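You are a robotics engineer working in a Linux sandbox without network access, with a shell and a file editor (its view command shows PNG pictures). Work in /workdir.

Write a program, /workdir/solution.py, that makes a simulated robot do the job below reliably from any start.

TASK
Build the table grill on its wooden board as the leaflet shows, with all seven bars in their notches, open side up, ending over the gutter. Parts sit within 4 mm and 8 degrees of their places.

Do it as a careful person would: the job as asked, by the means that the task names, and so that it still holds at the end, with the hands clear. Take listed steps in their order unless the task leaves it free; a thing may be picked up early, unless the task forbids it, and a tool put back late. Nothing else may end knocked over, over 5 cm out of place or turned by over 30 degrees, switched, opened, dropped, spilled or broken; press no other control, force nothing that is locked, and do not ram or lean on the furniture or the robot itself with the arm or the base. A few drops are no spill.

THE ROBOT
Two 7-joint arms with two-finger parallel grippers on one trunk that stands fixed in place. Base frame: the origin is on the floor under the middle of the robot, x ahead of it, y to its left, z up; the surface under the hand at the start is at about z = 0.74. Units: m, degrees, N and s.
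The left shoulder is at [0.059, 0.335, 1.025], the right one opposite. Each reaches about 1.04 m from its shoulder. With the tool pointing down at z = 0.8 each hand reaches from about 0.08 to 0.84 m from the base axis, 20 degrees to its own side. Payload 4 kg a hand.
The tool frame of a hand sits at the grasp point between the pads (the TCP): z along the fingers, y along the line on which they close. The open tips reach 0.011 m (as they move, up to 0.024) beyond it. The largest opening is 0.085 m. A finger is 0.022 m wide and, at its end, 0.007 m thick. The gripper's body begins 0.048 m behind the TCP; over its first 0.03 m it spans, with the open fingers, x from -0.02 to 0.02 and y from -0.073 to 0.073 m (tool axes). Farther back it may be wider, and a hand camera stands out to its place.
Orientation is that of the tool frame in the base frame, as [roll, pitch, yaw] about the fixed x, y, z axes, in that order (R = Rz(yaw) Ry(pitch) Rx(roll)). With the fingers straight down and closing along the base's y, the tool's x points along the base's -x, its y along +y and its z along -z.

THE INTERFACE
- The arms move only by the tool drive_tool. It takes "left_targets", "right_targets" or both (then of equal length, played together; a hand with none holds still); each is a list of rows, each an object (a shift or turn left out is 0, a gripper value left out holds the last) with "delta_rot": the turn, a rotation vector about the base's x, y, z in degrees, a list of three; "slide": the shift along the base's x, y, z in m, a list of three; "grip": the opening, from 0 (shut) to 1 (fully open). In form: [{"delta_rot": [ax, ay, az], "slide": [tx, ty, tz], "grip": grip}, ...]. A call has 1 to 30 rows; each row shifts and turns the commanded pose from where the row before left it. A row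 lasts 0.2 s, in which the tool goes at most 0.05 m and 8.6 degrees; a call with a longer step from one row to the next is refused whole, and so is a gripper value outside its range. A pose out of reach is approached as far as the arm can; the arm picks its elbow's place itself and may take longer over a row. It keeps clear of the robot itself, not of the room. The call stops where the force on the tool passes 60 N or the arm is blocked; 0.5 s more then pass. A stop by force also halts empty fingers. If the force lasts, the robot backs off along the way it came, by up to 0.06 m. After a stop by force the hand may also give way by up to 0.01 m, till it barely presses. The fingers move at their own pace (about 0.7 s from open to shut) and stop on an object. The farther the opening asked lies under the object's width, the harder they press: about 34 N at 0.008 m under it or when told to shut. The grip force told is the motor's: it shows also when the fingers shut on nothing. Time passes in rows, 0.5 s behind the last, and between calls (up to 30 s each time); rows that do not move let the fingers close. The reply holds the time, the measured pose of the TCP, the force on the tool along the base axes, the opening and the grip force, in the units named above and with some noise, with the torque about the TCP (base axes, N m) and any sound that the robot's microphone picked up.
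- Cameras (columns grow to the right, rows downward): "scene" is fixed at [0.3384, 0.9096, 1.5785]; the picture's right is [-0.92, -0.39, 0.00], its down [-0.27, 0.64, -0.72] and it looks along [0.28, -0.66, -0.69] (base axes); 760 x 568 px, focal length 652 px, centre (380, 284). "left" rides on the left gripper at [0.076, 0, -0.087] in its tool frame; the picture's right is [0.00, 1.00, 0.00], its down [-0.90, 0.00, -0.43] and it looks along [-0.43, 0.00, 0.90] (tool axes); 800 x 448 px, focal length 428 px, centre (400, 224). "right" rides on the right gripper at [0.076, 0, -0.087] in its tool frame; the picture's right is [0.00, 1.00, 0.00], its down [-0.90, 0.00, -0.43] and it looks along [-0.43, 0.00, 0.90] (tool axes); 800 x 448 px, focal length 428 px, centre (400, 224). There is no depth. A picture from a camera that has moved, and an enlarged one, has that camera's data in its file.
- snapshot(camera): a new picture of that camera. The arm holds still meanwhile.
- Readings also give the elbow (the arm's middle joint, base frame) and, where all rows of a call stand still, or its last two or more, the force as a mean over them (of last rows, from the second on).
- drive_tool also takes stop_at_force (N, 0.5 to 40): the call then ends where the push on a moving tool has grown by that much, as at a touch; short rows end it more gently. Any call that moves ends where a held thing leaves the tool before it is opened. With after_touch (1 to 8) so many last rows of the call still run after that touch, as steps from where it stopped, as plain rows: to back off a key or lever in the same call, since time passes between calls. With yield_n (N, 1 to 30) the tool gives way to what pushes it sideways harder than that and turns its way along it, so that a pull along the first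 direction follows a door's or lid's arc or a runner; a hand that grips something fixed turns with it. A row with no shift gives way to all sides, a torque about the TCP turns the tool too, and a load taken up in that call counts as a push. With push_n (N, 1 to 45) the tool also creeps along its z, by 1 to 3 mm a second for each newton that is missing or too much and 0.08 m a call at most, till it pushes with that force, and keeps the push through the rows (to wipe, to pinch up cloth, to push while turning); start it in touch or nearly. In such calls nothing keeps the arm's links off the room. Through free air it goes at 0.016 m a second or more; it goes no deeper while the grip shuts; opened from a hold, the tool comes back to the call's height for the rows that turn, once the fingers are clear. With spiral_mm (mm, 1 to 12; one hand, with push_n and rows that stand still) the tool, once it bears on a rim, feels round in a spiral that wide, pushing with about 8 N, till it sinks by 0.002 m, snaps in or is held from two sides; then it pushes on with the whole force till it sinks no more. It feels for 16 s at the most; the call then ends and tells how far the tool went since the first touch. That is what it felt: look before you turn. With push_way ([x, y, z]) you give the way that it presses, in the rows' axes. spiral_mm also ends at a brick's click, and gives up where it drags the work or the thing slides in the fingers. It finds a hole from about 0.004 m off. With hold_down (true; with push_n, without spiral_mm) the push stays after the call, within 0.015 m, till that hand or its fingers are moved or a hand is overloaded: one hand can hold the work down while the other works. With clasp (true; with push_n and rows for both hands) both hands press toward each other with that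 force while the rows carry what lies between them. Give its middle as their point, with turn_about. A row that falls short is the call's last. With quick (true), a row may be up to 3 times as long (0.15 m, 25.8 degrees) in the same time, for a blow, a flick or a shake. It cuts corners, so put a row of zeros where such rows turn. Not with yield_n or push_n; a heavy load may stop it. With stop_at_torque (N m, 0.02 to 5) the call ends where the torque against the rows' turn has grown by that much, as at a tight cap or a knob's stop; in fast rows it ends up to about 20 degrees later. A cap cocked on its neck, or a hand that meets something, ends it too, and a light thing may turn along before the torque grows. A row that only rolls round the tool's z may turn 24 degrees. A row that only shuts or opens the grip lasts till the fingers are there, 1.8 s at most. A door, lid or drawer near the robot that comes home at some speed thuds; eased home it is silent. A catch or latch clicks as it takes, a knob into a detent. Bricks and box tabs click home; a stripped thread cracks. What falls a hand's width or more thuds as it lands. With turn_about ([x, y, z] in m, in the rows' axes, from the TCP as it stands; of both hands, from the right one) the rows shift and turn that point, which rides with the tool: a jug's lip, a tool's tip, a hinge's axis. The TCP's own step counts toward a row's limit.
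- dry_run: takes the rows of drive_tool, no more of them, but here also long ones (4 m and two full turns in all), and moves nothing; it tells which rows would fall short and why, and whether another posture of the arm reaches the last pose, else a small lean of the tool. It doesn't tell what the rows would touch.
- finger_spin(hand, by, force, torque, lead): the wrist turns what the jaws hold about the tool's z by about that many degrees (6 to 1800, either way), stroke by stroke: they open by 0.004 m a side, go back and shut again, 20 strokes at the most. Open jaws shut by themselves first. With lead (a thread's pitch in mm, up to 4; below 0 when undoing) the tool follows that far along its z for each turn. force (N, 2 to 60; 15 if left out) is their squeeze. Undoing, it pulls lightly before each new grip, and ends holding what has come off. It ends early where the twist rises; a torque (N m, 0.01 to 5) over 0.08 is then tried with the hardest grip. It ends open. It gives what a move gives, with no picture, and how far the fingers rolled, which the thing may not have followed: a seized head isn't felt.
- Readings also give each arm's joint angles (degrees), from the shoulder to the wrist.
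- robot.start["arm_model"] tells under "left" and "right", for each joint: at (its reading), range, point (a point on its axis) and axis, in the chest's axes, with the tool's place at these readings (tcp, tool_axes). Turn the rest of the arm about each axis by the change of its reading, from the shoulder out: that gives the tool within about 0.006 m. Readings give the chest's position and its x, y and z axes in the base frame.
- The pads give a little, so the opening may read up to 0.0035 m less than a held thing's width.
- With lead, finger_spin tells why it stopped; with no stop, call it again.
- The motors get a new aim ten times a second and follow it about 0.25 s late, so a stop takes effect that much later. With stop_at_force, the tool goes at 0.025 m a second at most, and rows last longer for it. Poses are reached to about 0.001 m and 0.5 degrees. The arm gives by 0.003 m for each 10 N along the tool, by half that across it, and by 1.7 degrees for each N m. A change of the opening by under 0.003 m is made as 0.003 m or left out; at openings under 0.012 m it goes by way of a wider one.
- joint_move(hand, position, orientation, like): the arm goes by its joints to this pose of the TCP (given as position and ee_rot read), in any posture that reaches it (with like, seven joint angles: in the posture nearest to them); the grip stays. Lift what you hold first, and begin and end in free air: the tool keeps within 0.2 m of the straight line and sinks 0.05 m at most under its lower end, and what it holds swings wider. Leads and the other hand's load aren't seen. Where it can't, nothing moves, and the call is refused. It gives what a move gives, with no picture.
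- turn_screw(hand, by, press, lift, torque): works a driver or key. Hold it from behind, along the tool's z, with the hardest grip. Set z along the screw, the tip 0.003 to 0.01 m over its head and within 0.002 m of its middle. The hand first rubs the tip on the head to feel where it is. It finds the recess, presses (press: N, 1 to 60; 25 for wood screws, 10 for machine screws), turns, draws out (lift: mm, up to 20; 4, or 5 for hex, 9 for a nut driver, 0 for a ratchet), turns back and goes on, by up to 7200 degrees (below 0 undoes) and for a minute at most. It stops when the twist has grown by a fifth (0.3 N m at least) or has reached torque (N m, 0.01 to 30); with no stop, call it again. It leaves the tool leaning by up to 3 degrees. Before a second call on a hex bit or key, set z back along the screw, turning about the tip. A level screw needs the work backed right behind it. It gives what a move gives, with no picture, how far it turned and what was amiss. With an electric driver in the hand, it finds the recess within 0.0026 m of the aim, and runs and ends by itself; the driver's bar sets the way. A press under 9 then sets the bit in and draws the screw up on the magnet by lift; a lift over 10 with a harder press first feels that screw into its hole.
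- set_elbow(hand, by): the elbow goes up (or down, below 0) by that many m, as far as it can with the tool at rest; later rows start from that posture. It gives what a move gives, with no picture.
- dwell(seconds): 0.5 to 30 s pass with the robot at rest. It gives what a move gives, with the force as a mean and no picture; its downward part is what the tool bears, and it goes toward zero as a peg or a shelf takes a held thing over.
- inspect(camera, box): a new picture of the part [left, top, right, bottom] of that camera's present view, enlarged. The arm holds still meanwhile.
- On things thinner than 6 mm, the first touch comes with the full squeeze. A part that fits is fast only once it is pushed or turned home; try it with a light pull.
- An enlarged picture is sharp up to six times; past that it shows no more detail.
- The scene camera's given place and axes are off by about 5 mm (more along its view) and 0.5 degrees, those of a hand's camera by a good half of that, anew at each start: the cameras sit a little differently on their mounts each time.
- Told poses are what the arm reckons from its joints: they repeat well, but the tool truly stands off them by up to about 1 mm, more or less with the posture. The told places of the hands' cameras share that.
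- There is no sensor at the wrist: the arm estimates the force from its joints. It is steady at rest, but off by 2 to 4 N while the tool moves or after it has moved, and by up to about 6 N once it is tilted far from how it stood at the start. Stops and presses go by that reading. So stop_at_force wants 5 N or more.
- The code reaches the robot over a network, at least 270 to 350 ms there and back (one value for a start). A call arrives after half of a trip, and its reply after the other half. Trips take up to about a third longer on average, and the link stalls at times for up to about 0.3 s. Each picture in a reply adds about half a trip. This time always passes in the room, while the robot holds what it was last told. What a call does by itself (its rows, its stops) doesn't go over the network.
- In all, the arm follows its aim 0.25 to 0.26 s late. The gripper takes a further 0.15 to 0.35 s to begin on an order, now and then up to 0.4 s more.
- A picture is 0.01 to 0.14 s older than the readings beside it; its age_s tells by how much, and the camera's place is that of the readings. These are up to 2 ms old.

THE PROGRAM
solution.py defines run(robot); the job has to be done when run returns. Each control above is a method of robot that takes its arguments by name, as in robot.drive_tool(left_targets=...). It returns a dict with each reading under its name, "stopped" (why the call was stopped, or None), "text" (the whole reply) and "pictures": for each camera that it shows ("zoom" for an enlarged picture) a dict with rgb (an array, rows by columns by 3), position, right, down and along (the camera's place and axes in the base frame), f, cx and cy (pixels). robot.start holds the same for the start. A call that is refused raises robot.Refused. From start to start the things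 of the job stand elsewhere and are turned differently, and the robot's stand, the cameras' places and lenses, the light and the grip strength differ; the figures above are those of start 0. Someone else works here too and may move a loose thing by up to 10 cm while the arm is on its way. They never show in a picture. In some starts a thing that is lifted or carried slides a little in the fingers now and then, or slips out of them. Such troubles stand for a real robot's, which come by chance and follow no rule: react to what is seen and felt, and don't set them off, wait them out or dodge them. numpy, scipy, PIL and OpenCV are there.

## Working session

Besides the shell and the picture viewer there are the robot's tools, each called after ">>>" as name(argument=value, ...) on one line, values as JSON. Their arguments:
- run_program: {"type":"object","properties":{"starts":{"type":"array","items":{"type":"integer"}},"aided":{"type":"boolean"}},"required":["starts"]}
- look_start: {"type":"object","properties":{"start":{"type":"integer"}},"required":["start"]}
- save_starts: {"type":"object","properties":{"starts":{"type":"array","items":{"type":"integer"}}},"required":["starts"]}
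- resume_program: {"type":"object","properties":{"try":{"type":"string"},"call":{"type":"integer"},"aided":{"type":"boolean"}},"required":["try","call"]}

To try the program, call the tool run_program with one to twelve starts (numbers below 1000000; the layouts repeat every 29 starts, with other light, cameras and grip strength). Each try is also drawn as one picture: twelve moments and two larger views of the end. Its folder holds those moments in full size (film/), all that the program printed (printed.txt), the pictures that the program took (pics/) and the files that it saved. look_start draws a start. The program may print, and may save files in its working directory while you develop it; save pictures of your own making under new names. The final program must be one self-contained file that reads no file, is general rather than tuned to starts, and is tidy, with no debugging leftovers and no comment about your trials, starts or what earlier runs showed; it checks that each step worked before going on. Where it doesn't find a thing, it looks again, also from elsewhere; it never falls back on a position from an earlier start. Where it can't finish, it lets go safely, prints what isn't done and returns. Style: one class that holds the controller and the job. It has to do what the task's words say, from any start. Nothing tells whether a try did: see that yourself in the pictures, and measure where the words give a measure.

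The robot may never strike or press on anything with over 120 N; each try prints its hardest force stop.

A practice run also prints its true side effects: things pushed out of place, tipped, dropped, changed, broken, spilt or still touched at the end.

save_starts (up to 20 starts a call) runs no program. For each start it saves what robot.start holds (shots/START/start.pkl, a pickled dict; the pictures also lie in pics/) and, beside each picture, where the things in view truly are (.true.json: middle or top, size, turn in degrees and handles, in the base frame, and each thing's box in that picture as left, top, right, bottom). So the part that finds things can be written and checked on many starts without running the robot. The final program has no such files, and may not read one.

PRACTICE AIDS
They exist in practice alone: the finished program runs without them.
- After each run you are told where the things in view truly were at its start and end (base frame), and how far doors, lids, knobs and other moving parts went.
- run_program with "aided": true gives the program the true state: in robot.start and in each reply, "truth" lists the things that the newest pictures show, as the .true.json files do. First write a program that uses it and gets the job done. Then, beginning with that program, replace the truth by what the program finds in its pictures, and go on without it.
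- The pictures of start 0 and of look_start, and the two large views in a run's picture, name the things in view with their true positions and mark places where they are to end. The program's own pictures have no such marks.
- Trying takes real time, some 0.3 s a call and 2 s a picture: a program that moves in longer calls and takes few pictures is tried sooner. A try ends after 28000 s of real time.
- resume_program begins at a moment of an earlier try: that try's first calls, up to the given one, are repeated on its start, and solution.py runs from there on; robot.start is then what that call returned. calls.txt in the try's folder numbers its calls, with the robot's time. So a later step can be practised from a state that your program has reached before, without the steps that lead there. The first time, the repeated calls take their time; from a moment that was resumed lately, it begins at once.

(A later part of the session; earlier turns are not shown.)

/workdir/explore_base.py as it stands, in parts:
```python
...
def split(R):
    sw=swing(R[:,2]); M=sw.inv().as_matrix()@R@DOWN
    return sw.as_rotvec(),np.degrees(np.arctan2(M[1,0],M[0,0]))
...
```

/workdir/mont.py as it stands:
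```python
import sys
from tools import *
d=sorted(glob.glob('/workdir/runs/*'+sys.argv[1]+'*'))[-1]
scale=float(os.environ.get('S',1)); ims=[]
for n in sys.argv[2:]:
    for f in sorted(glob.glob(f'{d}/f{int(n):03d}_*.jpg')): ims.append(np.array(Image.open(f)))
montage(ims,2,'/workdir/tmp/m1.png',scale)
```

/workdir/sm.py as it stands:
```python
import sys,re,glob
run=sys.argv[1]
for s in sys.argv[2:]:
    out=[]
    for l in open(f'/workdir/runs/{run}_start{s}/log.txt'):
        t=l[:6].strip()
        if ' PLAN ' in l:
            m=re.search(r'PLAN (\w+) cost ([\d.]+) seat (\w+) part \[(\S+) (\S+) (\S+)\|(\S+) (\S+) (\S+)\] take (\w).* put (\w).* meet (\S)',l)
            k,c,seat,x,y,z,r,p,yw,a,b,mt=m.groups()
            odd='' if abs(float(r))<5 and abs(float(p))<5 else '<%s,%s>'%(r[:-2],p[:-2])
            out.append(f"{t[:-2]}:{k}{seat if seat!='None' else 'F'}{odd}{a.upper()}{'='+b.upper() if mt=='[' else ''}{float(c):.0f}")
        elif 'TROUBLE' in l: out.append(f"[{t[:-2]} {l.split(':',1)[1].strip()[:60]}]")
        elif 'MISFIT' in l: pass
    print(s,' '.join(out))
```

View /workdir/tmp/m1.png

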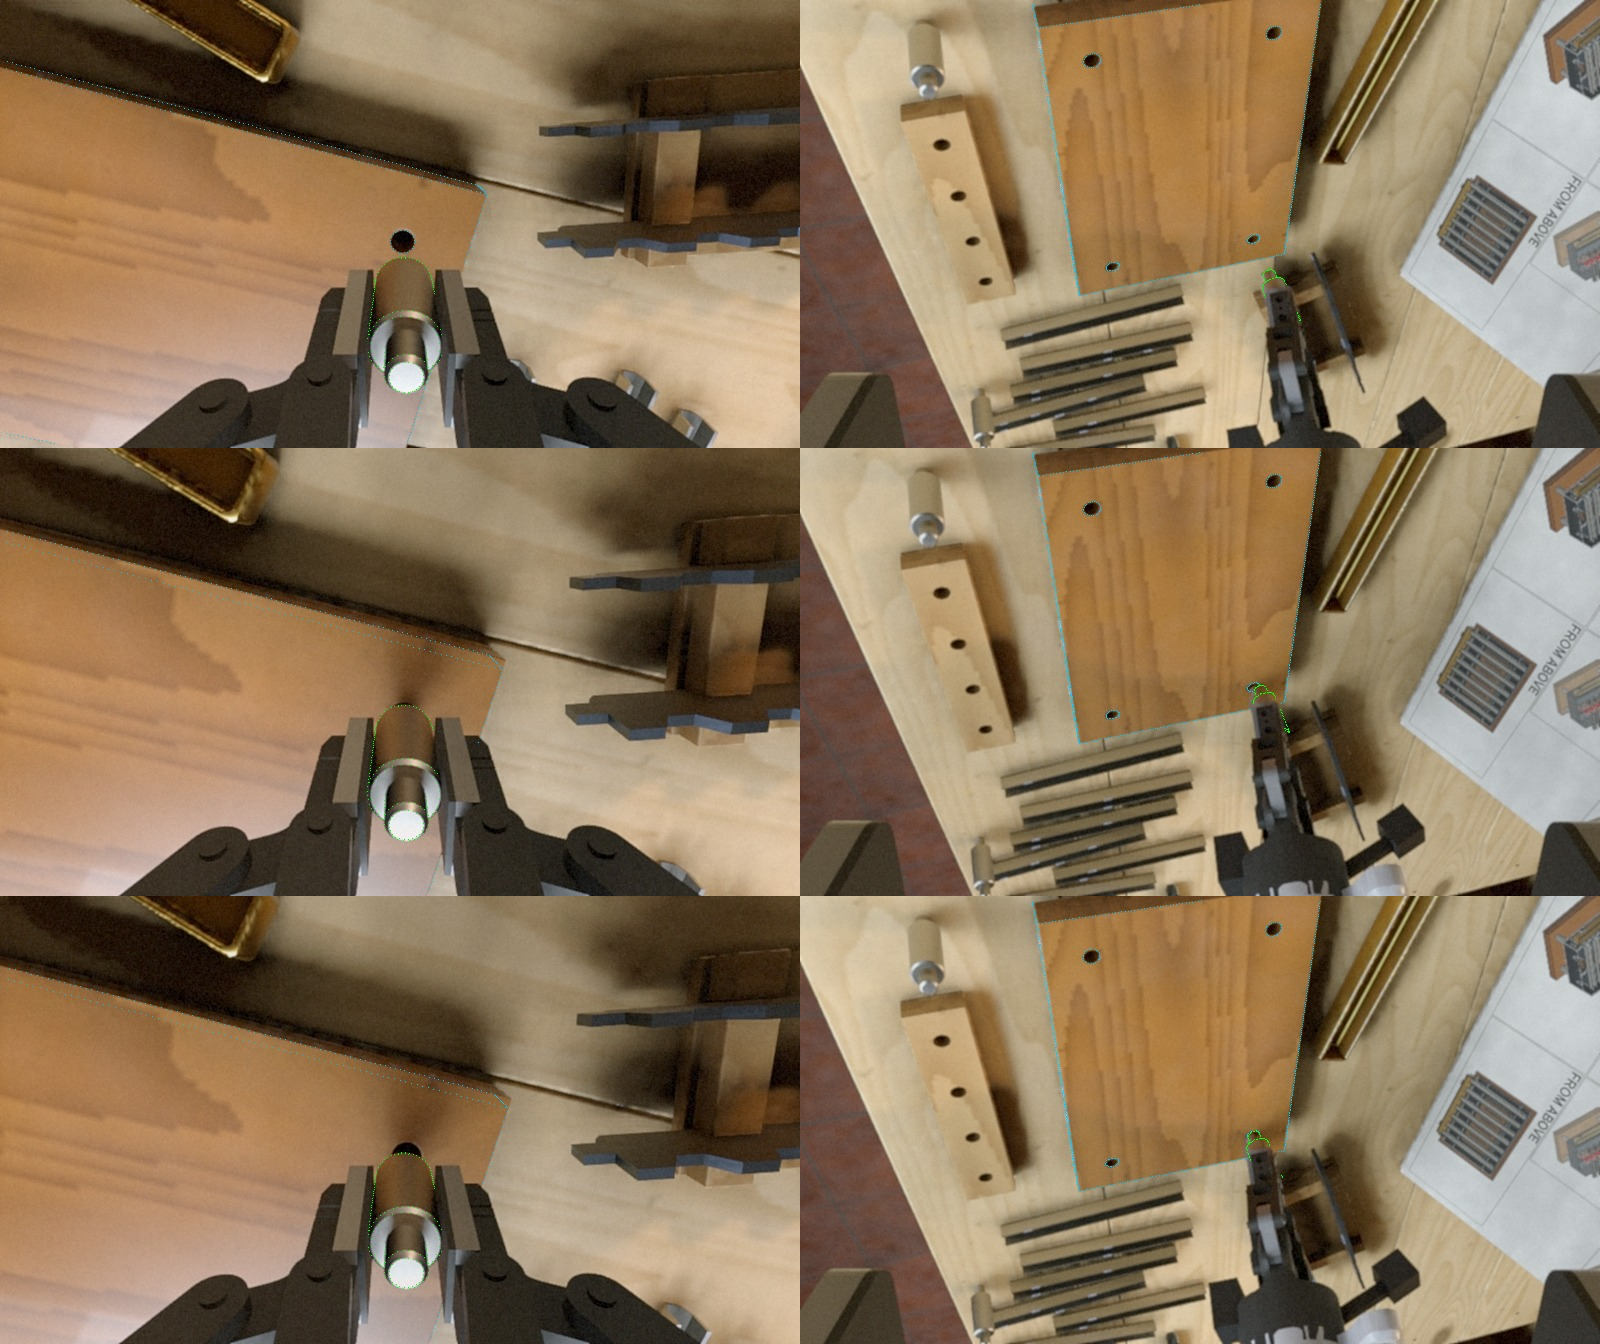

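```bash
cd /workdir; python3 sm.py 015 2 3 4 5 8 9 10 12; cat runs/015_start4/printed.txt | head -30; ls runs/015_start4 | grep -v '^[fg][0-9]'
```

```text
2 21:leg3R0 83:leg1R0 125:leg2R0 162:leg0R0 198:gutterFL1 251:pan0L0 327:ember0L1 374:gutter0L2 [454 the gutter does not go into its seat] 486:gutter0L2 [593 the gutter does not go into its seat] 625:gutter0L2 [730 the gutter does not go into its seat] 765:gutter0L2 [865 the gutter does not go into its seat] 898:gutter0L2 [1012 the gutter does not go into its seat]
3 22:leg3R0 82:leg1L0 130:leg2R0 176:leg0L0 219:gutterFL2 268:barFR1 336:pan0L1 387:ember0L1 433:gutter0L1 [526 the gutter does not go into its seat] 559:gutter0L2 [654 the gutter does not go into its seat] 686:gutter0L2 [784 the gutter does not go into its seat] 818:gutter0L2 [922 the gutter does not go into its seat] 955:gutter0L2 [1054 the gutter does not go into its seat]
4 21:leg1L0 89:leg3R0 134:leg0L0 184:leg2R0 226:gutterFR5 269:pan0L1 325:ember0L1 372:gutter0R1 [469 the gutter does not go into its seat] 503:gutter0R1 [605 the gutter does not go into its seat] 638:gutter0R2 [670 the gutter is not between the fingers] 688:gutter0R2 741:rail0R3 787:rail1R1 828:bar0L2 891:bar1L3 942:bar2R3 992:bar3R2 1039:bar4R2 1086:bar5R2 1136:bar6R4
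5 22:leg3R0 80:leg1L0 125:leg2L0 [162 no leg can be found and reached] [182 no leg can be found and reached] [220 no leg can be found and reached] [255 no leg can be found and reached] [292 no leg can be found and reached]
8 22:leg3R0 [119 the leg does not go into its seat] 151:leg3R0 224:leg1L0 [312 the leg does not go into its seat] 343:leg1L0 397:leg2R0 438:leg0L0 489:gutterFR4 545:pan0L1 600:ember0L1 644:gutter0L2 [729 the gutter does not go into its seat] 765:gutter0L2 827:rail0R3 [878 the rail has shifted in the fingers] 916:rail0R3 991:rail1R3 1042:bar0R1 1087:bar1R2 1135:bar2R3 1183:bar3R2 1231:bar4R2 1277:bar5R2 1325:bar6R2
9 23:leg1L0 84:leg3L0 130:leg0L0 174:leg2L0 211:pan0L0 265:ember0L1 314:gutter0L2 [408 the gutter does not go into its seat] 441:gutter0L2 [544 the gutter does not go into its seat] 577:gutter0L3 641:rail0R3 704:rail1R1 748:bar0L1 796:bar1L2 844:bar2L2 894:bar3R3 962:bar4R3 1021:bar5R2 1080:bar6R7 [1104 stopped in row 1 (right hand): the held thing left the tool;] 1123:bar6R8 [1158 the bar is not between the fingers] 1180:bar6R8 [1212 the bar is not between the fingers] 1235:bar6R7 [1271 the bar is not between the fingers] [1294 no bar can be found and reached]
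10 21:leg1L0 80:leg3R0 128:leg0L0 169:leg2L0 207:pan0L0 267:ember0L1 318:gutter0L2 [407 the gutter does not go into its seat] 439:gutter0L3 505:rail0R3 [548 the rail has shifted in the fingers] 578:rail0R4 642:rail1R1 683:bar0L1 732:bar1L2 778:bar2L2 822:bar3R3 890:bar4R3 955:bar5R3 1014:bar6R2
12 22:leg1L0 79:leg3L0 117:leg0L0 153:leg2L0 191:pan0L0 261:ember0L1 317:gutter0R3 [419 the gutter does not go into its seat] 451:gutter0R3 [554 the gutter does not go into its seat] 586:gutter0L4 [684 the gutter does not go into its seat] 717:gutter0R4 [824 the gutter does not go into its seat] 856:gutter0L5 923:rail0R4 981:rail1R3 1030:bar0L1 1088:bar1L2 1134:bar2L2 1182:bar3R3 1241:bar4R3 1298:bar5L3 1360:bar6R2
470 TROUBLE place the gutter does not go into its seat
605 TROUBLE place the gutter does not go into its seat
670 TROUBLE check_hold the gutter is not between the fingers
end 1192.7 seated 16
calls.txt
film
film.png
log.txt
pics
printed.txt
s01.pkl
s02.pkl
s03.pkl
s04.pkl
solution.py
world.pkl
```

```bash
cd /workdir; ./lg 015 10 318 505 250 | grep -v "held \[" | cut -c1-220 | head -100
```

```text
 318.6 drive l [575.3 150.4 900.6|-179.3 -0.1 -89.9] n6 err (-0.4 0.1 -3.1|0 0 0.1) w 9.9 F [ 0.1 -1.5 -2.2] 
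 318.6 fit#30 ember free q 0.72 w 0.62 base 0.73 (-0.2 0.2 -0.1|0.2 0.2 0) TRUE(0 -0 0 h-1)
 318.6 MISFIT ember [0.3 0.4] [-0.2 0.2 -0.1|0.2 0.2 0]
 318.6 PICK
 318.6 PARK
 326.4 drive l [762.1 159.6 948.8|179.9 -25.5 -60.1] n8 err (0.8 0.9 0|-0.1 0.1 -0.1) w 85.3 F [ 0.7 -0.7 0. ] 
 329.5 drive l [774.7 138.2 849.8|179.9 -19.9 -78] n7 err (-0.7 -0.8 -0.9|0.1 0.1 -0.1) w 46.3 F [ 1.4 -1.6 -1.2] 
 329.5 fit#31 gutter q 0.81 w 0.75 (0.4 0.4 0|0 0 -0.1) [777.4 132 740|0 0 102] TRUE(1 -1 0 h0)
 331.3 drive l [774.7 138 850.2|179.9 -19.9 -78] w 46.3 F [ 1.4 -1.5 -1.2] 
 333.9 drive l [775.2 139.5 810.6|179.9 -19.9 -78] n8 err (-0.6 0.2 -0.1|0.1 0.1 0) w 46.3 F [ 0.2 -0.9 -0.5] 10 
 336.5 drive l [776.6 139.6 770.9|-179.9 -20.4 -78.1] n8 err (0.8 0.3 0.2|-0.4 -0.2 0) w 46.3 F [ 1.1 0. -2.2] 10 
 337.7 drive l [775.7 139.3 771.1|-179.9 -20.4 -78.1] n1 err (-0.1 -0.3 0.2|0 0 0) w 46.3 F [ 0.7 0.5 -2.1] 
 339.1 drive l [775.7 139.4 771.2|-179.9 -20.4 -78.1] w 26 F [ 1. 0.4 -2.2] 
 340.9 drive l [775.7 139.6 801|-179.9 -20.4 -78.1] n4 err (0 0.2 -0.2|0 0 0) w 26 F [ 1.8 -0.5 -2.6] 
 340.9 PLACE
 345.3 drive l [517.6 158 911.9|-179.8 -19.8 -90.1] n17 err (-0.9 0 0.2|0.2 -0.2 0) w 26 F [ 0.8 -0.3 -1.4] q [ -8 32 -24 96 -9 50 83] 
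 345.3 fit#32 gutter held q 0.75 w 0.65 base 0.76 (0 0 0.5|-0.2 -0.4 -0.1) TRUE(0 -0 0 h-0)
 349.7 drive l [517 158.3 877.1|179.8 -20.4 -90] n6 err (-1.4 -0.2 0.2|0 0.2 0.1) w 26 F [-2.7 -2.3 -1. ] 
 349.7 fit#33 gutter held q 0.81 w 0.75 base 0.73 (0 -0.1 0.2|-0.3 0.2 0.1) TRUE(0 -1 1 h-1)
 353 drive l [520.9 158.4 876.4|-179.7 -20.5 -90.4] n1 err (-0.7 0.1 -0.7|-0.1 0.2 -0.2) w 26 F [-4.2 -1.2 -0.5] 
 354.2 drive l [521 158.3 876.4|-179.8 -20.5 -90.4] n1 err (-0.6 -0.1 0|0 0.1 0) w 26 F [-4.1 -1.3 -0.3] 
 355.4 drive l [521.3 158.3 876.5|-179.9 -20.5 -90.4] n1 err (-0.3 0 0.1|0 0.1 0) w 26 F [-4.9 -1.7 -0.8] 
 357 drive l [518.6 157.8 874|179.9 -20.4 -90.5] n9 err (-2.7 -0.5 14.3|0.1 0.2 -0.2) w 26 F [-2.3 0.2 -1.5] 7 STOP stopped in row 4 q [ -8 36 -24 98 -8 44 85] 
 357 fit#34 gutter held q 0.80 w 0.74 base 0.67 (0 0 0.2|0 -0.1 0) TRUE(2 -1 1 h-0)
 357 MISFIT gutter [ 5.7 11.5] [0.8 -4.8 11.4|0.5 0 179.6]
 360.1 drive l [522 158 875.8|179.8 -20.5 -90.1] n1 err (-1 -0.6 -1.8|-0.1 0.6 -0.1) w 26 F [-4.5 -1.6 -3.9] 
 360.1 fit#35 gutter held q 0.67 w 0.55 base 0.55 (0.1 0 0.2|-0.4 -0.8 0.2) TRUE(1 -2 1 h-4)
 363.4 drive l [522.3 158.2 875.7|-179.2 -20.8 -90.6] n1 err (-1.7 0.2 -0.1|0.6 0.1 -0.1) w 26 F [-8.5 -0.7 -2. ] 
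 364.6 drive l [523.1 158.1 876.1|-179.3 -21.2 -90] n1 err (-0.9 -0.1 0.4|0.2 0.1 0) w 26 F [-8.6 -2.3 -2.1] 
 365.8 drive l [523.3 158.1 876.1|-179.3 -21.2 -90] n1 err (-0.7 0 0|0 0 0) w 26 F [-9.4 -3. -1.2] 
 367.4 drive l [520.9 157.9 874.7|-179.4 -21.2 -89.9] n9 err (-2.4 -0.2 14.6|0 0.1 0.1) w 26 F [-2.5 -0.7 -0.9] 7 STOP stopped in row 4 q [ -9 36 -25 99 -9 43 85] 
 367.4 fit#36 gutter held q 0.79 w 0.75 base 0.59 (0 -0.1 0.2|0.4 0.3 -0.2) TRUE(2 0 1 h-0)
 367.4 MISFIT gutter [ 5.5 12.5] [0.9 -4.6 11.8|-0.1 0.3 -179.6]
 370.6 drive l [523.6 158.1 876.6|-179.9 -21.1 -90.1] n1 err (-2 -0.5 -1.4|-0.2 0.3 0) w 26 F [-7.7 -0.9 -2.9] 
 370.6 fit#37 gutter held q 0.64 w 0.50 base 0.51 (0.1 0 0.3|-0.2 -0.8 0.2) TRUE(1 -2 1 h-2)
 373.9 drive l [524.5 156.5 876.7|-179.9 -21.4 -90.2] n1 err (-1.2 1.4 0.1|0.5 0.5 -0.1) w 26 F [-8.6 1.5 -1.1] 
 375.1 drive l [526.1 155.1 876.7|-179.4 -21.6 -90.4] n1 err (0.4 0 0|0.3 0.1 0) w 26 F [-8.6 0.1 -2. ] 
 376.6 drive l [524.1 154.9 875.1|-179.4 -21.8 -90.5] n9 err (-2 -0.2 14.5|-0.2 0 -0.1) w 26 F [-2.5 0. -2.3] 7 STOP stopped in row 4 q [ -9 37 -26 98 -9 44 86] 
 376.6 fit#38 gutter held q 0.83 w 0.74 base 0.50 (0 -0.1 0.2|0.4 0.4 -0.2) TRUE(0 -2 2 h0)
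 376.6 MISFIT gutter [ 2.6 12.3] [1.4 -2.2 11.3|-0.2 0.4 180]
 379.8 drive l [525.2 155.5 877|179.8 -21.3 -90.4] n1 err (-1.2 -0.5 -1.8|0.1 0.5 -0.2) w 26 F [-2.1 -0.7 -3.6] 
 379.8 fit#39 gutter held q 0.77 w 0.68 base 0.52 (0.1 -0.1 0.3|0.4 -0.1 -0.3) TRUE(2 0 2 h-0)
 383.2 drive l [526.2 158.2 877.1|179.7 -21.5 -90.5] n2 err (-1.1 -2.1 0.1|-0.2 0.1 -0.1) w 26 F [-5. -3.9 -2.3] 
 384.5 drive l [526.4 159.6 877.5|179.6 -21.5 -90.6] n1 err (-0.9 -0.7 0.4|0 0.1 -0.1) w 26 F [-6.4 -4.9 -2.8] 
 385.7 drive l [526.7 160.4 877.8|179.5 -21.5 -90.6] n1 err (-0.6 0.1 0.3|0 0.1 0) w 26 F [-7.5 -4.7 -2.2] 
 387.4 drive l [524.3 160.2 874.9|179.3 -21.5 -90.6] n9 err (-2.4 -0.2 13.6|0 0.2 -0.1) w 26 F [-3.5 -1.2 -1.8] 7 STOP stopped in row 4 q [-10 37 -25 97 -8 46 86] 
 387.4 fit#40 gutter held q 0.79 w 0.72 base 0.55 (0.1 0 0.5|-0.1 0 0) TRUE(1 1 3 h-1)
 387.4 MISFIT gutter [ 5.2 11.1] [-1.5 -4.4 10.5|0.7 0.2 179.7]
 390.7 drive l [527.1 159 878|179.5 -21.5 -90.4] n2 err (-1.1 0.4 -1.4|-0.2 0.6 0) w 26 F [-4.7 -1.6 -5.5] 
 390.7 fit#41 gutter held q 0.78 w 0.68 base 0.40 (-0.1 0.2 -0.1|-0.5 -0.1 0.2) TRUE(2 -0 2 h-1)
 394 drive l [531.2 158 879|-179.5 -21.4 -91] n1 err (0.1 -0.2 1|0.1 0 -0.2) w 26 F [-5.5 -0.5 -2.9] 
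 395.2 drive l [531 157.7 877.5|-179.5 -21.1 -90.5] n1 err (-0.2 -0.3 -0.5|0.3 0 0) w 26 F [-5.8 -0.2 -0.6] 
 396.9 drive l [528.2 157.8 874.5|-179.6 -21.1 -90.6] n9 err (-2.8 0.1 13.9|0 0.1 -0.1) w 26 F [-1.8 -1. 0.1] 7 STOP stopped in row 4 q [ -9 37 -25 97 -8 45 85] 
 396.9 fit#42 gutter held q 0.79 w 0.73 base 0.60 (-0.1 0 -0.4|0.2 0.1 -0.1) TRUE(3 1 2 h1)
 396.9 MISFIT gutter [ 4.7 11.5] [0.8 -4.5 11.3|0 -0.1 179.9]
 400.1 drive l [530.5 157.7 876.5|179.9 -21.2 -90.6] n1 err (-2.2 -0.9 -1.7|0 0.5 -0.3) w 26 F [-5.9 -0.3 -2.1] 
 400.1 fit#43 gutter held q 0.70 w 0.54 base 0.49 (0.1 0 0.3|-0.4 0 0.3) TRUE(1 -0 2 h0)
 403.3 drive l [531 157.7 877.1|-179.4 -21.3 -90.2] n1 err (-0.9 0 0.6|-0.1 0.1 0) w 26 F [-8.4 -2.9 -2.1] 
 404.5 drive l [531.2 157.7 877.1|-179.4 -21.3 -90.1] n1 err (-0.7 0 0|0 0 0.1) w 26 F [-9.5 -1.4 -1.2] 
 405.7 drive l [534.9 158.3 877.3|-179 -21.2 -90.2] n1 err (3 0.6 0.2|0.1 -0.4 0) w 26 F [-4.8 -0.6 -2.8] 
 407.4 drive l [532 158.3 874.5|-179 -21.2 -90.4] n8 err (-2.9 0 13.1|0 0 -0.2) w 26 F [-2.9 -0.5 -1. ] 7 STOP stopped in row 4 
 407.4 fit#44 gutter held q 0.73 w 0.58 base 0.61 (0 0 0.1|0.1 0 -0.1) TRUE(2 -0 1 h1)
 407.4 MISFIT gutter [ 2.1 10.9] [-0.1 -2 10.8|-0.4 0 -180]
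 407.4 TROUBLE in place : the gutter does not go into its seat
 407.4 BACK_OFF
 407.4 SET_DOWN
 414.1 drive l [777.2 140.6 802.7|-179.5 -21.1 -77.7] n18 err (1.9 0 -0.1|0.1 0.1 0.3) w 26 F [ 3.5 -1.2 -2.9] q [ 2 70 -17 36 -4 67 72] 
 417.4 drive l [776.1 141.5 771.8|-179.8 -21.1 -77.7] n11 err (0.8 0.9 2|0.1 0.4 0.2) w 26 F [ 3.2 -2.1 -3.2] 7 STOP stopped in row 1 q [ 2 72 -17 37 -4 64 73] 
 418.9 drive l [776.9 141.7 772.4|-179.8 -21.1 -77.8] w 46 F [ 2.5 -0.7 -2.3] 
 421.3 drive l [776 141.1 832.8|-179.8 -21.1 -77.8] n7 err (-0.9 -0.6 0.4|0 0 0) w 46 F [ 2.4 0.1 -1.4] 
 423.7 drive l [775.7 141.7 893.3|-179.6 -21.2 -77.8] n7 err (-0.3 0.6 0.5|-0.1 -0.2 0.1) w 46 F [ 1.9 -0.5 -2.4] 
 423.7 SURVEY
 427.5 drive l [590 420.2 1054.6|179.9 -0.1 -0.1] n14 err (0 0.2 -0.4|-0.1 -0.1 -0.1) w 85.3 F [ 0.4 -1.7 -1.2] q [-8 32 3 61 -2 87 11] 
 427.5 drive r [590.2 -139.9 1053.8|179.7 -0.1 -0.1] n14 err (0.2 0.1 -1.2|-0.3 -0.1 -0.1) w 84.8 F [ 0.3 -1.6 0.9] q [ 21 36 3 54 -1 90 -19] 
 430.9 drive l [720.2 420 1055.9|-179.9 -31.6 0] n5 err (0.2 0 0.9|0.1 0.4 0.1) w 85.3 F [ 0.6 -1.6 0. ] 
 430.9 drive r [719.9 -119.9 1055.4|-179.7 -31.9 0.1] n5 err (-0.1 0.1 0.4|0.3 0.1 0.3) w 84.8 F [-0.5 -0.8 1.7] 
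 435.8 drive l [720.6 140.1 1054|179.8 -32.1 0.3] n9 err (0.6 0.1 -1|-0.2 -0.1 0.2) w 85.3 F [ 0.5 -0.5 0.6] q [ 26 32 10 70 7 48 -23] 
 435.8 drive r [720.4 -419.2 1055.3|179.7 -32.1 0.4] n9 err (0.4 0.8 0.3|-0.3 -0.1 0.2) w 84.8 F [-1. 0.4 -0.4] q [-12 28 -2 76 -6 44 13] 
 439.9 drive l [589.2 139.8 1054.9|179.9 -0.3 -0.2] n5 err (-0.8 -0.2 -0.1|-0.1 -0.3 -0.2) w 84.8 F [ 0.3 -1.1 -1.5] 
 439.9 drive r [589.8 -420.5 1055.6|180 0 -0.3] n5 err (-0.2 -0.5 0.6|0 0 -0.3) w 84.8 F [0.7 1. 3.7] 
 439.9 PICK
 439.9 PARK
 459.6 drive r [534.5 -272.7 1160.6|-163.3 26.9 -82.3] n14 err (0.5 -0.6 0.4|-0.1 -0.1 -0.1) w 84.8 F [-1.3 -2. 2. ] q [ -6 14 9 78 -33 83 -69] 
 462 drive l [753.5 112.7 949|-179.8 -25.2 39.9] n7 err (0.4 -0.7 0.2|0 0.3 0) w 85.3 F [ 0. -2.2 -0.6] 
 467.5 drive l [786.9 144 845.6|180 20.1 102.6] n15 err (0 0.8 0.6|-0.1 0 0) w 45.2 F [ 1.1 -0.8 0.1] q [ 8 70 8 26 -27 79 -104] 
 467.5 fit#45 gutter q 0.81 w 0.79 (1 -0.1 0|0 0 -0.5) [778 133.4 740|0 0 102.1] TRUE(0 -0 0 h0)
 469.9 drive l [786.8 144 845.4|180 20.1 102.6] w 15.1 F [ 1.2 -0.8 0.1] 
 472.3 drive l [787.9 143.3 815.1|-179.9 20.1 102.1] n7 err (-0.1 0.3 0.1|-0.1 0.1 0) w 15.1 F [ 0.7 -0.9 -3. ] 10 
 475.1 drive l [787.9 143 775.1|-179.9 20.1 102.1] n9 err (-0.1 0 0.1|-0.1 0.1 0) w 15.1 F [ 0. 0.5 -0.2] 10 q [ 8 74 7 29 -28 72 -101] 
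 476.5 drive l [788 143 775|-179.9 20.1 102.1] w 2.9 F [ 0.2 0.5 -0.2] 
 478.4 drive l [787.7 143.1 804.9|180 20.1 102] n4 err (-0.3 0.1 -0.1|0 -0.1 -0.1) w 2.9 F [-1.2 -0.7 -3.1] 
 478.4 PLACE
 488.2 drive l [515.1 142.8 916|179.6 19.9 -90.2] n39 err (-0.1 -0.1 0|-0.1 0.4 0.1) w 2.9 F [-0.4 -1.8 -1.5] q [ 26 40 -12 78 24 76 46] 
 488.2 fit#46 gutter held q 0.75 w 0.72 base 0.64 (-0.6 0.2 0|-0.5 -0.2 -0.1) TRUE(1 -1 -0 h1)
 492.4 drive l [515.8 142.9 880.4|-179.2 19.9 -90.3] n6 err (0 1 -0.3|0 -0.3 -0.2) w 2.9 F [ 0. -2.9 -0.6] 
 492.4 fit#47 gutter held q 0.78 w 0.75 base 0.58 (-0.1 0.1 -0.1|0 0 0.1) TRUE(1 -2 0 h2)
 495.7 drive l [519.1 141.1 880.4|-179.2 19.9 -90.3] n1 err (0.1 -0.5 0|0 0 0) w 2.9 F [-0.1 -1.6 -2.9] 
 498.5 drive l [519.4 141.3 865.9|-179.3 20.2 -90.3] n9 err (0.3 0.2 3|0.3 0.1 0) w 2.9 F [-0.1 -2.7 0.6] 7 STOP stopped in row 1 q [ 27 43 -11 82 26 69 43] 
 498.5 fit#48 gutter held q 0.79 w 0.73 base 0.59 (0 0 0.1|-0.2 -0.3 0) TRUE(-0 -1 0 h-3)
 498.5 MISFIT gutter [1. 1.3] [0.3 0.6 0|0 -0.7 179.8]
```

```bash
cd /workdir; ./lg 015 10 505 683 250 | grep  "fit#\|TROUBLE\|MISFIT" | cut -c1-200; grep -h "rail held" runs/015_start*/log.txt | awk '{print $6}' | sort | tr '\n' ' '; ./py mont.py 015_start10 51 52 53
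```

```text
 505 fit#49 gutter free q 0.79 w 0.66 base 0.63 (0.9 1.1 -0.6|-0.1 0.3 -0.3) TRUE(-1 -1 1 h-1)
 505 MISFIT gutter [1.9 1.2] [0.9 1.1 -0.6|-0.1 0.3 -0.3]
 533.7 fit#50 rail q 0.73 w 0.44 (0.7 0.4 0|0 0 0.1) [713.7 -134.8 748|0 0 86.9] TRUE(0 -0 -0 h0)
 548.5 fit#51 rail held q 0.29 w 0.15 base 0.59 (-0.2 0 0.2|-0.2 0.1 -0.1) TRUE(0 0 -0 h1)
 548.5 TROUBLE in measure : the rail has shifted in the fingers
 610 fit#52 rail q 0.75 w 0.46 (0 -0.3 0|0 0 0.1) [713.3 -134.6 748|0 0 86.8] TRUE(1 -0 -0 h0)
 627.3 fit#53 rail held q 0.31 w 0.15 base 0.59 (0.8 -0.1 0.3|-0.3 -0.1 -0.1) TRUE(0 -0 -0 h1)
 631.6 fit#54 rail held q 0.56 w 0.40 base 0.58 (0 0 0|0.2 0.1 0.1) TRUE(0 -1 -0 h1)
 636.5 fit#55 rail held q 0.66 w 0.56 base 0.60 (0 0 0|0.2 -0.2 0.1) TRUE(1 -1 0 h-1)
 636.5 MISFIT rail [0.7 0.6] [-0.1 1.5 0.1|-6 0.2 -180]
 642.9 fit#56 rail free q 0.72 w 0.61 base 0.59 (-1.5 0.2 0.4|-0.2 0.1 0) TRUE(1 -2 -1 h-0)
 642.9 MISFIT rail [1.5 0.6] [-1.5 0.2 0.4|-0.2 0.1 0]
 651 fit#57 rail q 0.76 w 0.49 (-0.5 -0.7 0|0 0 0) [760.9 -137.8 748|0 0 86.8] TRUE(0 -0 -0 h0)
 666.1 fit#58 rail held q 0.68 w 0.48 base 0.59 (1.4 0 -0.4|0 0.2 0) TRUE(0 0 -0 h-1)
 670.4 fit#59 rail held q 0.65 w 0.42 base 0.61 (0 0 0|0.1 -0.2 0) TRUE(1 -0 -1 h-0)
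 678.1 fit#60 rail held q 0.53 w 0.28 base 0.64 (0 0 0|0.1 -0.1 0.1) TRUE(1 0 -0 h-0)
 678.1 MISFIT rail [0.4 0.7] [0.1 0.4 0.5|0.1 -0.1 0]
0.27 0.29 0.31 0.32 0.34 0.42 0.44 0.44 0.46 0.47 0.50 0.50 0.52 0.53 0.53 0.54 0.54 0.55 0.55 0.56 0.56 0.57 0.58 0.59 0.61 0.63 0.64 0.65 0.66 0.66 0.68 0.69 0.69 0.73 0.74 
```

View /workdir/tmp/m1.png

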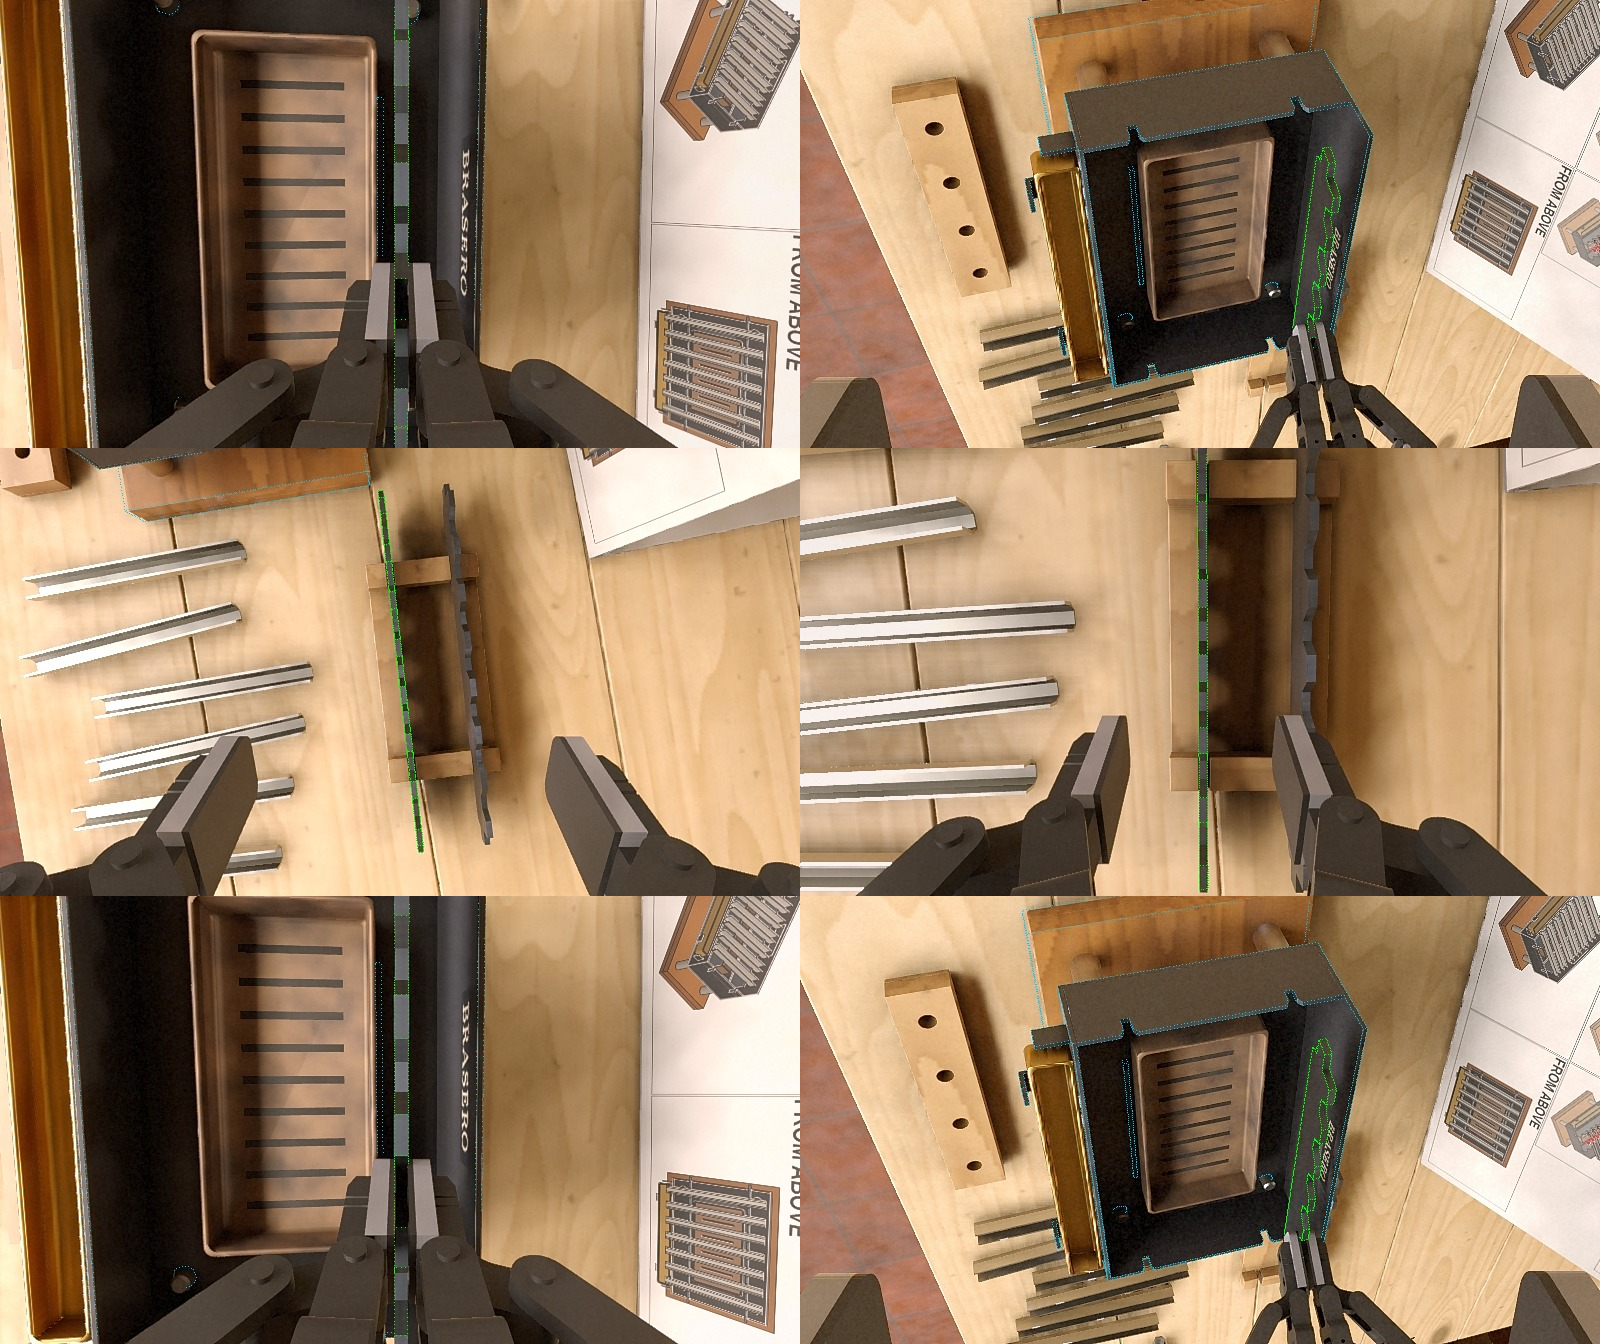

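```bash
cd /workdir; cat > tmp/rolls.py <<'E'
import re,glob,sys,numpy as np
from scipy.spatial.transform import Rotation as R
for f in sorted(glob.glob('runs/01[45]_start*/log.txt')):
    Ls=open(f).read().split('\n')
    for i,l in enumerate(Ls):
        m=re.search(r'PLAN (bar|gutter|rail|ember) .* part \[(\S+) (\S+) (\S+)\|(\S+) (\S+) (\S+)\] take \w+ \[(\S+) (\S+) (\S+)\|(\S+) (\S+) (\S+)\] (\S+) (\S+)',l)
        if not m: continue
        v=list(map(float,m.groups()[1:])); roll=np.degrees(np.arcsin(R.from_euler('xyz',v[9:12],degrees=True).as_matrix()[2,1]))
        if abs(roll)>3 and abs(v[3])<3:
            ws=[re.search(r' w (\S+)',x).group(1) for x in Ls[i:i+16] if ' drive ' in x and ' w ' in x]
            fit=[x for x in Ls[i:i+25] if ' held q' in x][:1]
            print(f[5:16],l[:6],m.group(1),'at',v[:2],'roll %.0f'%roll,'z',v[8],'w',v[12],ws[3:9],re.sub(r' own.*','',fit[0][8:]).strip() if fit else '')
E
./py tmp/rolls.py; ./lg 015 9 1080 1160 200 | head -40
```

```text
014_start0/  305.8 gutter at [805.6, -42.8] roll 12 z 774.6 w 2.5 ['22.4', '22.4', '22.4', '3.2', '2.8', '2.8'] fit#32 gutter held q 0.71 w 0.67 base 0.66 (0.7 0.3 1.4|0.4 -1.5 -0.4) TRUE(0 3 1 h-6)
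014_start0/  443.4 gutter at [806.4, -42.5] roll 12 z 774.6 w 2.5 ['22.4', '22.4', '22.4', '2.8', '2.8', '2.8'] fit#46 gutter held q 0.74 w 0.72 base 0.67 (0.3 -0.2 -0.1|0.2 -0.4 -0.1) TRUE(0 0 -1 h1)
014_start6/  291.7 gutter at [849.2, 9.7] roll -17 z 774.2 w 2.5 ['22.6', '2.7', '2.7', '2.7', '2.7', '14.8'] 
014_start6/  520.3 rail at [804.5, -271.6] roll 7 z 787.0 w 4.0 ['24.2', '24.2', '3.9', '3.9', '3.9', '3.9'] fit#50 rail held q 0.50 w 0.26 base 0.67 (-0.3 -0.0 0.2|0.0 -0.5 -0.1) TRUE(0 -0 -0 h0)
014_start7/  360.4 gutter at [793.8, 205.9] roll -7 z 776.2 w 2.5 ['22.7', '22.7', '2.8', '2.8', '2.8', '2.8'] fit#33 gutter held q 0.78 w 0.76 base 0.66 (-0.3 0.1 -0.0|-0.3 -0.1 0.0) TRUE(-0 -1 -0 h-0)
015_start12  586.9 gutter at [781.2, 73.3] roll -7 z 776.2 w 2.5 ['22.4', '22.4', '22.4', '2.8', '2.8', '2.8'] fit#62 gutter held q 0.72 w 0.66 base 0.59 (-0.3 -0.0 0.2|-0.0 0.4 -0.2) TRUE(-0 1 0 h-1)
015_start12  856.6 gutter at [782.9, 74.3] roll -12 z 774.6 w 2.5 ['22.4', '22.4', '22.4', '22.4', '2.8', '2.8'] fit#90 gutter held q 0.69 w 0.64 base 0.58 (-0.3 0.2 -0.3|0.4 1.2 0.0) TRUE(1 0 3 h-3)
015_start12  981.3 rail at [797.0, -179.1] roll 7 z 782.0 w 4.0 ['24.0', '24.0', '24.0', '24.0', '24.0', '4.0'] fit#100 rail held q 0.55 w 0.28 base 0.66 (0.5 -0.2 -0.3|0.7 0.3 0.4) TRUE(0 0 -0 h1)
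015_start4/  226.9 gutter at [826.2, 16.1] roll 17 z 772.3 w 2.5 ['22.0', '22.0', '2.9', '2.9', '2.9', '2.9'] 
015_start8/  991.3 rail at [832.7, -306.3] roll -7 z 787.0 w 4.0 ['24.5', '24.5', '24.5', '4.1', '4.1', '4.1'] fit#94 rail held q 0.54 w 0.28 base 0.58 (0.0 -0.1 -0.3|0.1 -0.3 0.1) TRUE(-0 0 -1 h-0)
015_start9/ 1080.1 bar at [858.9, -92.7] roll 22 z 774.1 w 16.0 ['36.5', '36.5', '0.0', '85.2', '85.2', '85.2'] 
015_start9/ 1123.7 bar at [872.8, -87.8] roll 27 z 773.2 w 16.0 ['29.3', '29.3', '29.3', '1.9', '28.8', '28.8'] 
015_start9/ 1180.7 bar at [862.3, -91.0] roll 22 z 774.1 w 16.0 ['36.0', '36.0', '36.0', '1.9', '36.0', '36.0'] 
015_start9/ 1235.8 bar at [847.3, -95.9] roll 22 z 772.3 w 16.0 ['36.5', '36.5', '36.5', '36.5', '36.5', '1.9'] 
1080.1 drive r [588.1 74.2 953.2|-179.7 -0.1 1.7] n6 err (-0.6 -0.5 -2.6|0 -0.1 0) w 23.3 F [ 1.6 -1.1 0.2] 
1080.1 fit#103 bar free q 0.75 w 0.22 base 0.69 (-0.6 0 -0.4|-0.2 0.1 0.1) TRUE(-0 -0 0 h-0)
1080.1 MISFIT bar [0.6 0.5] [-0.6 0 -0.4|-0.2 0.1 0.1]
1080.1 PLAN bar cost 7 seat 6 part [858.9 -92.7 740|0 0 109.7] take right [850.1 -95.8 774.1|158 0 109.7] 16 36 put right [601.9 42 896|180 0 1.7] 23 meet False held [0 0 36|180 0 0] cpu 5.8
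1080.1 PICK
1080.1 PARK
1091.5 drive r [807.7 -98.5 941.9|166.8 -25.1 65.6] n10 err (0.2 0.6 -0.5|0.2 -0.1 0) w 85.2 F [ 0.9 -0.2 1.6] q [ 7 55 -18 47 5 53 47] 
1094.9 drive r [849.7 -95.4 842.9|157.9 0.2 109.8] n7 err (-0.4 0.4 -1.2|-0.2 -0.2 0.1) w 45.1 F [-0.6 1.2 0.5] 
1094.9 fit#104 bar q 0.49 w 0.48 (2.4 0.7 0|0 0 -0.1) [861.3 -92 740|0 0 109.6] TRUE(-2 -1 0 h0)
1097.4 drive r [849.6 -95.3 843.4|157.9 0.2 109.7] w 36.5 F [-0.5 1.1 0.5] 
1099.7 drive r [852.6 -95.5 814.1|157.9 0.2 109.7] n6 err (0.1 -0.3 0|-0.2 -0.2 0.1) w 36.5 F [1.5 0.1 1.6] 10 
1102.3 drive r [852.9 -95.6 774.7|158 -0.3 109.7] n8 err (0.4 -0.4 0.6|0.3 0.1 0.1) w 36.5 F [-0.2 0.7 1.9] 10 
1104.2 BACK_OFF
1106.6 drive r [852.3 -95.5 833.7|158 -0.3 109.8] n7 err (-0.5 0.3 -0.5|0 0 0) w 0 F [-0.1 -1.8 0.3] 
1106.6 SURVEY
1111 drive l [590.8 419.9 1055.3|179.7 0.1 0] n14 err (0.8 -0.1 0.3|-0.3 0.1 0) w 85.2 F [ 0. -0.9 -1.9] q [-19 34 -18 60 10 88 3] 
1111 drive r [590.1 -139.8 1054.7|-179.9 -0.1 0.1] n16 err (0.1 0.2 -0.3|0.1 -0.1 0.1) w 85.2 F [0.9 0.3 0.4] q [ 20 36 0 54 0 90 -19] 
1114.7 drive l [719.2 419.8 1054.8|-179.5 -32.1 -0.3] n5 err (-0.8 -0.2 -0.2|0.4 -0.1 0) w 85.2 F [-3. -1.1 -0.1] 
1114.7 drive r [720.2 -120.6 1056.1|179.9 -31.8 0] n5 err (0.2 -0.6 1.1|-0.1 0.2 -0.1) w 85.2 F [ 1.2 -0.9 0.5] 
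1119.9 drive l [720.2 140.4 1054.4|179.9 -32.1 0.1] n8 err (0.2 0.4 -0.6|-0.1 -0.1 0) w 85.2 F [-2.9 -0.1 1.1] 
1119.9 drive r [720.7 -419 1054.4|-179.9 -32.3 -0.1] n9 err (0.7 1 -0.6|0.1 -0.3 0) w 85.2 F [-1.3 -0.4 0.6] q [-13 28 -4 76 -5 44 12] 
1123.7 drive l [591 139.3 1055.2|180 0.2 0.1] n5 err (1 -0.7 0.2|0 0.2 0.1) w 85.2 F [ 1.2 -0.7 -0.3] 
1123.7 drive r [590 -420.5 1055.5|179.9 0.3 -0.1] n5 err (0 -0.5 0.5|-0.1 0.3 -0.1) w 85.2 F [ 1.2 0.3 -0.5] 
1123.7 PLAN bar cost 8.2 seat 6 part [872.8 -87.8 740|0 0 108.2] take right [862 -91.3 773.2|153 0 108.2] 16 29 put right [601.1 41.6 896|180 0 1.8] 23 meet False held [0 0 36|180 0 0] cpu 6.4
1123.7 PICK
1123.7 PARK
1141.8 drive l [530.2 487.6 1150.8|166.1 23.1 84.7] n14 err (-0.8 0.5 -1.2|-0.1 0.1 0.2) w 85.2 F [-2.7 -0.9 -3.1] q [-34 26 2 60 -28 98 -55] 
1146 drive r [817 -116.6 938.9|168.2 -30.9 66] n12 err (0.5 -1.6 -0.3|0.2 0.3 -0.1) w 85.2 F [ 0.2 -0.2 1. ] q [ 1 55 -22 50 0 49 54] 
1149.3 drive r [861.1 -91 842.1|153 0.2 108.5] n7 err (-0.9 0.3 -1.1|-0.2 -0.1 0.3) w 45.1 F [-0.7 -1.3 -0.3] 
1149.3 fit#105 bar q 0.55 w 0.52 (0.3 0.2 0|0 0 0) [873.1 -87.6 740|0 0 108.1] TRUE(2 1 0 h6)
1151.7 drive r [861.2 -91.2 842.5|153 0.1 108.4] w 29.3 F [-0.6 -1.2 -0.4] 
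1154 drive r [862.5 -91.9 813.2|153 0.2 108.4] n6 err (0.1 -0.8 0|-0.2 -0.1 0.3) w 29.3 F [ 0.1 -1.6 1.6] 10 
1156.7 drive r [862.1 -91.2 773|153 -0.2 108.1] n8 err (-0.3 -0.1 -0.2|0.2 0.1 0) w 29.3 F [ 0.8 0.1 -0.1] 10 
1158.4 drive r [862.8 -90.8 775.9|152.8 -0.1 108.2] w 1.9 F [-0.7 -0.1 4.3] 
1158.4 TROUBLE in check_hold : the bar is not between the fingers
1158.4 BACK_OFF
1159.9 drive r [862.4 -90.9 773.5|152.9 -0.1 107.7] w 28.8 F [ 1.1 1.3 -0.8] 
```

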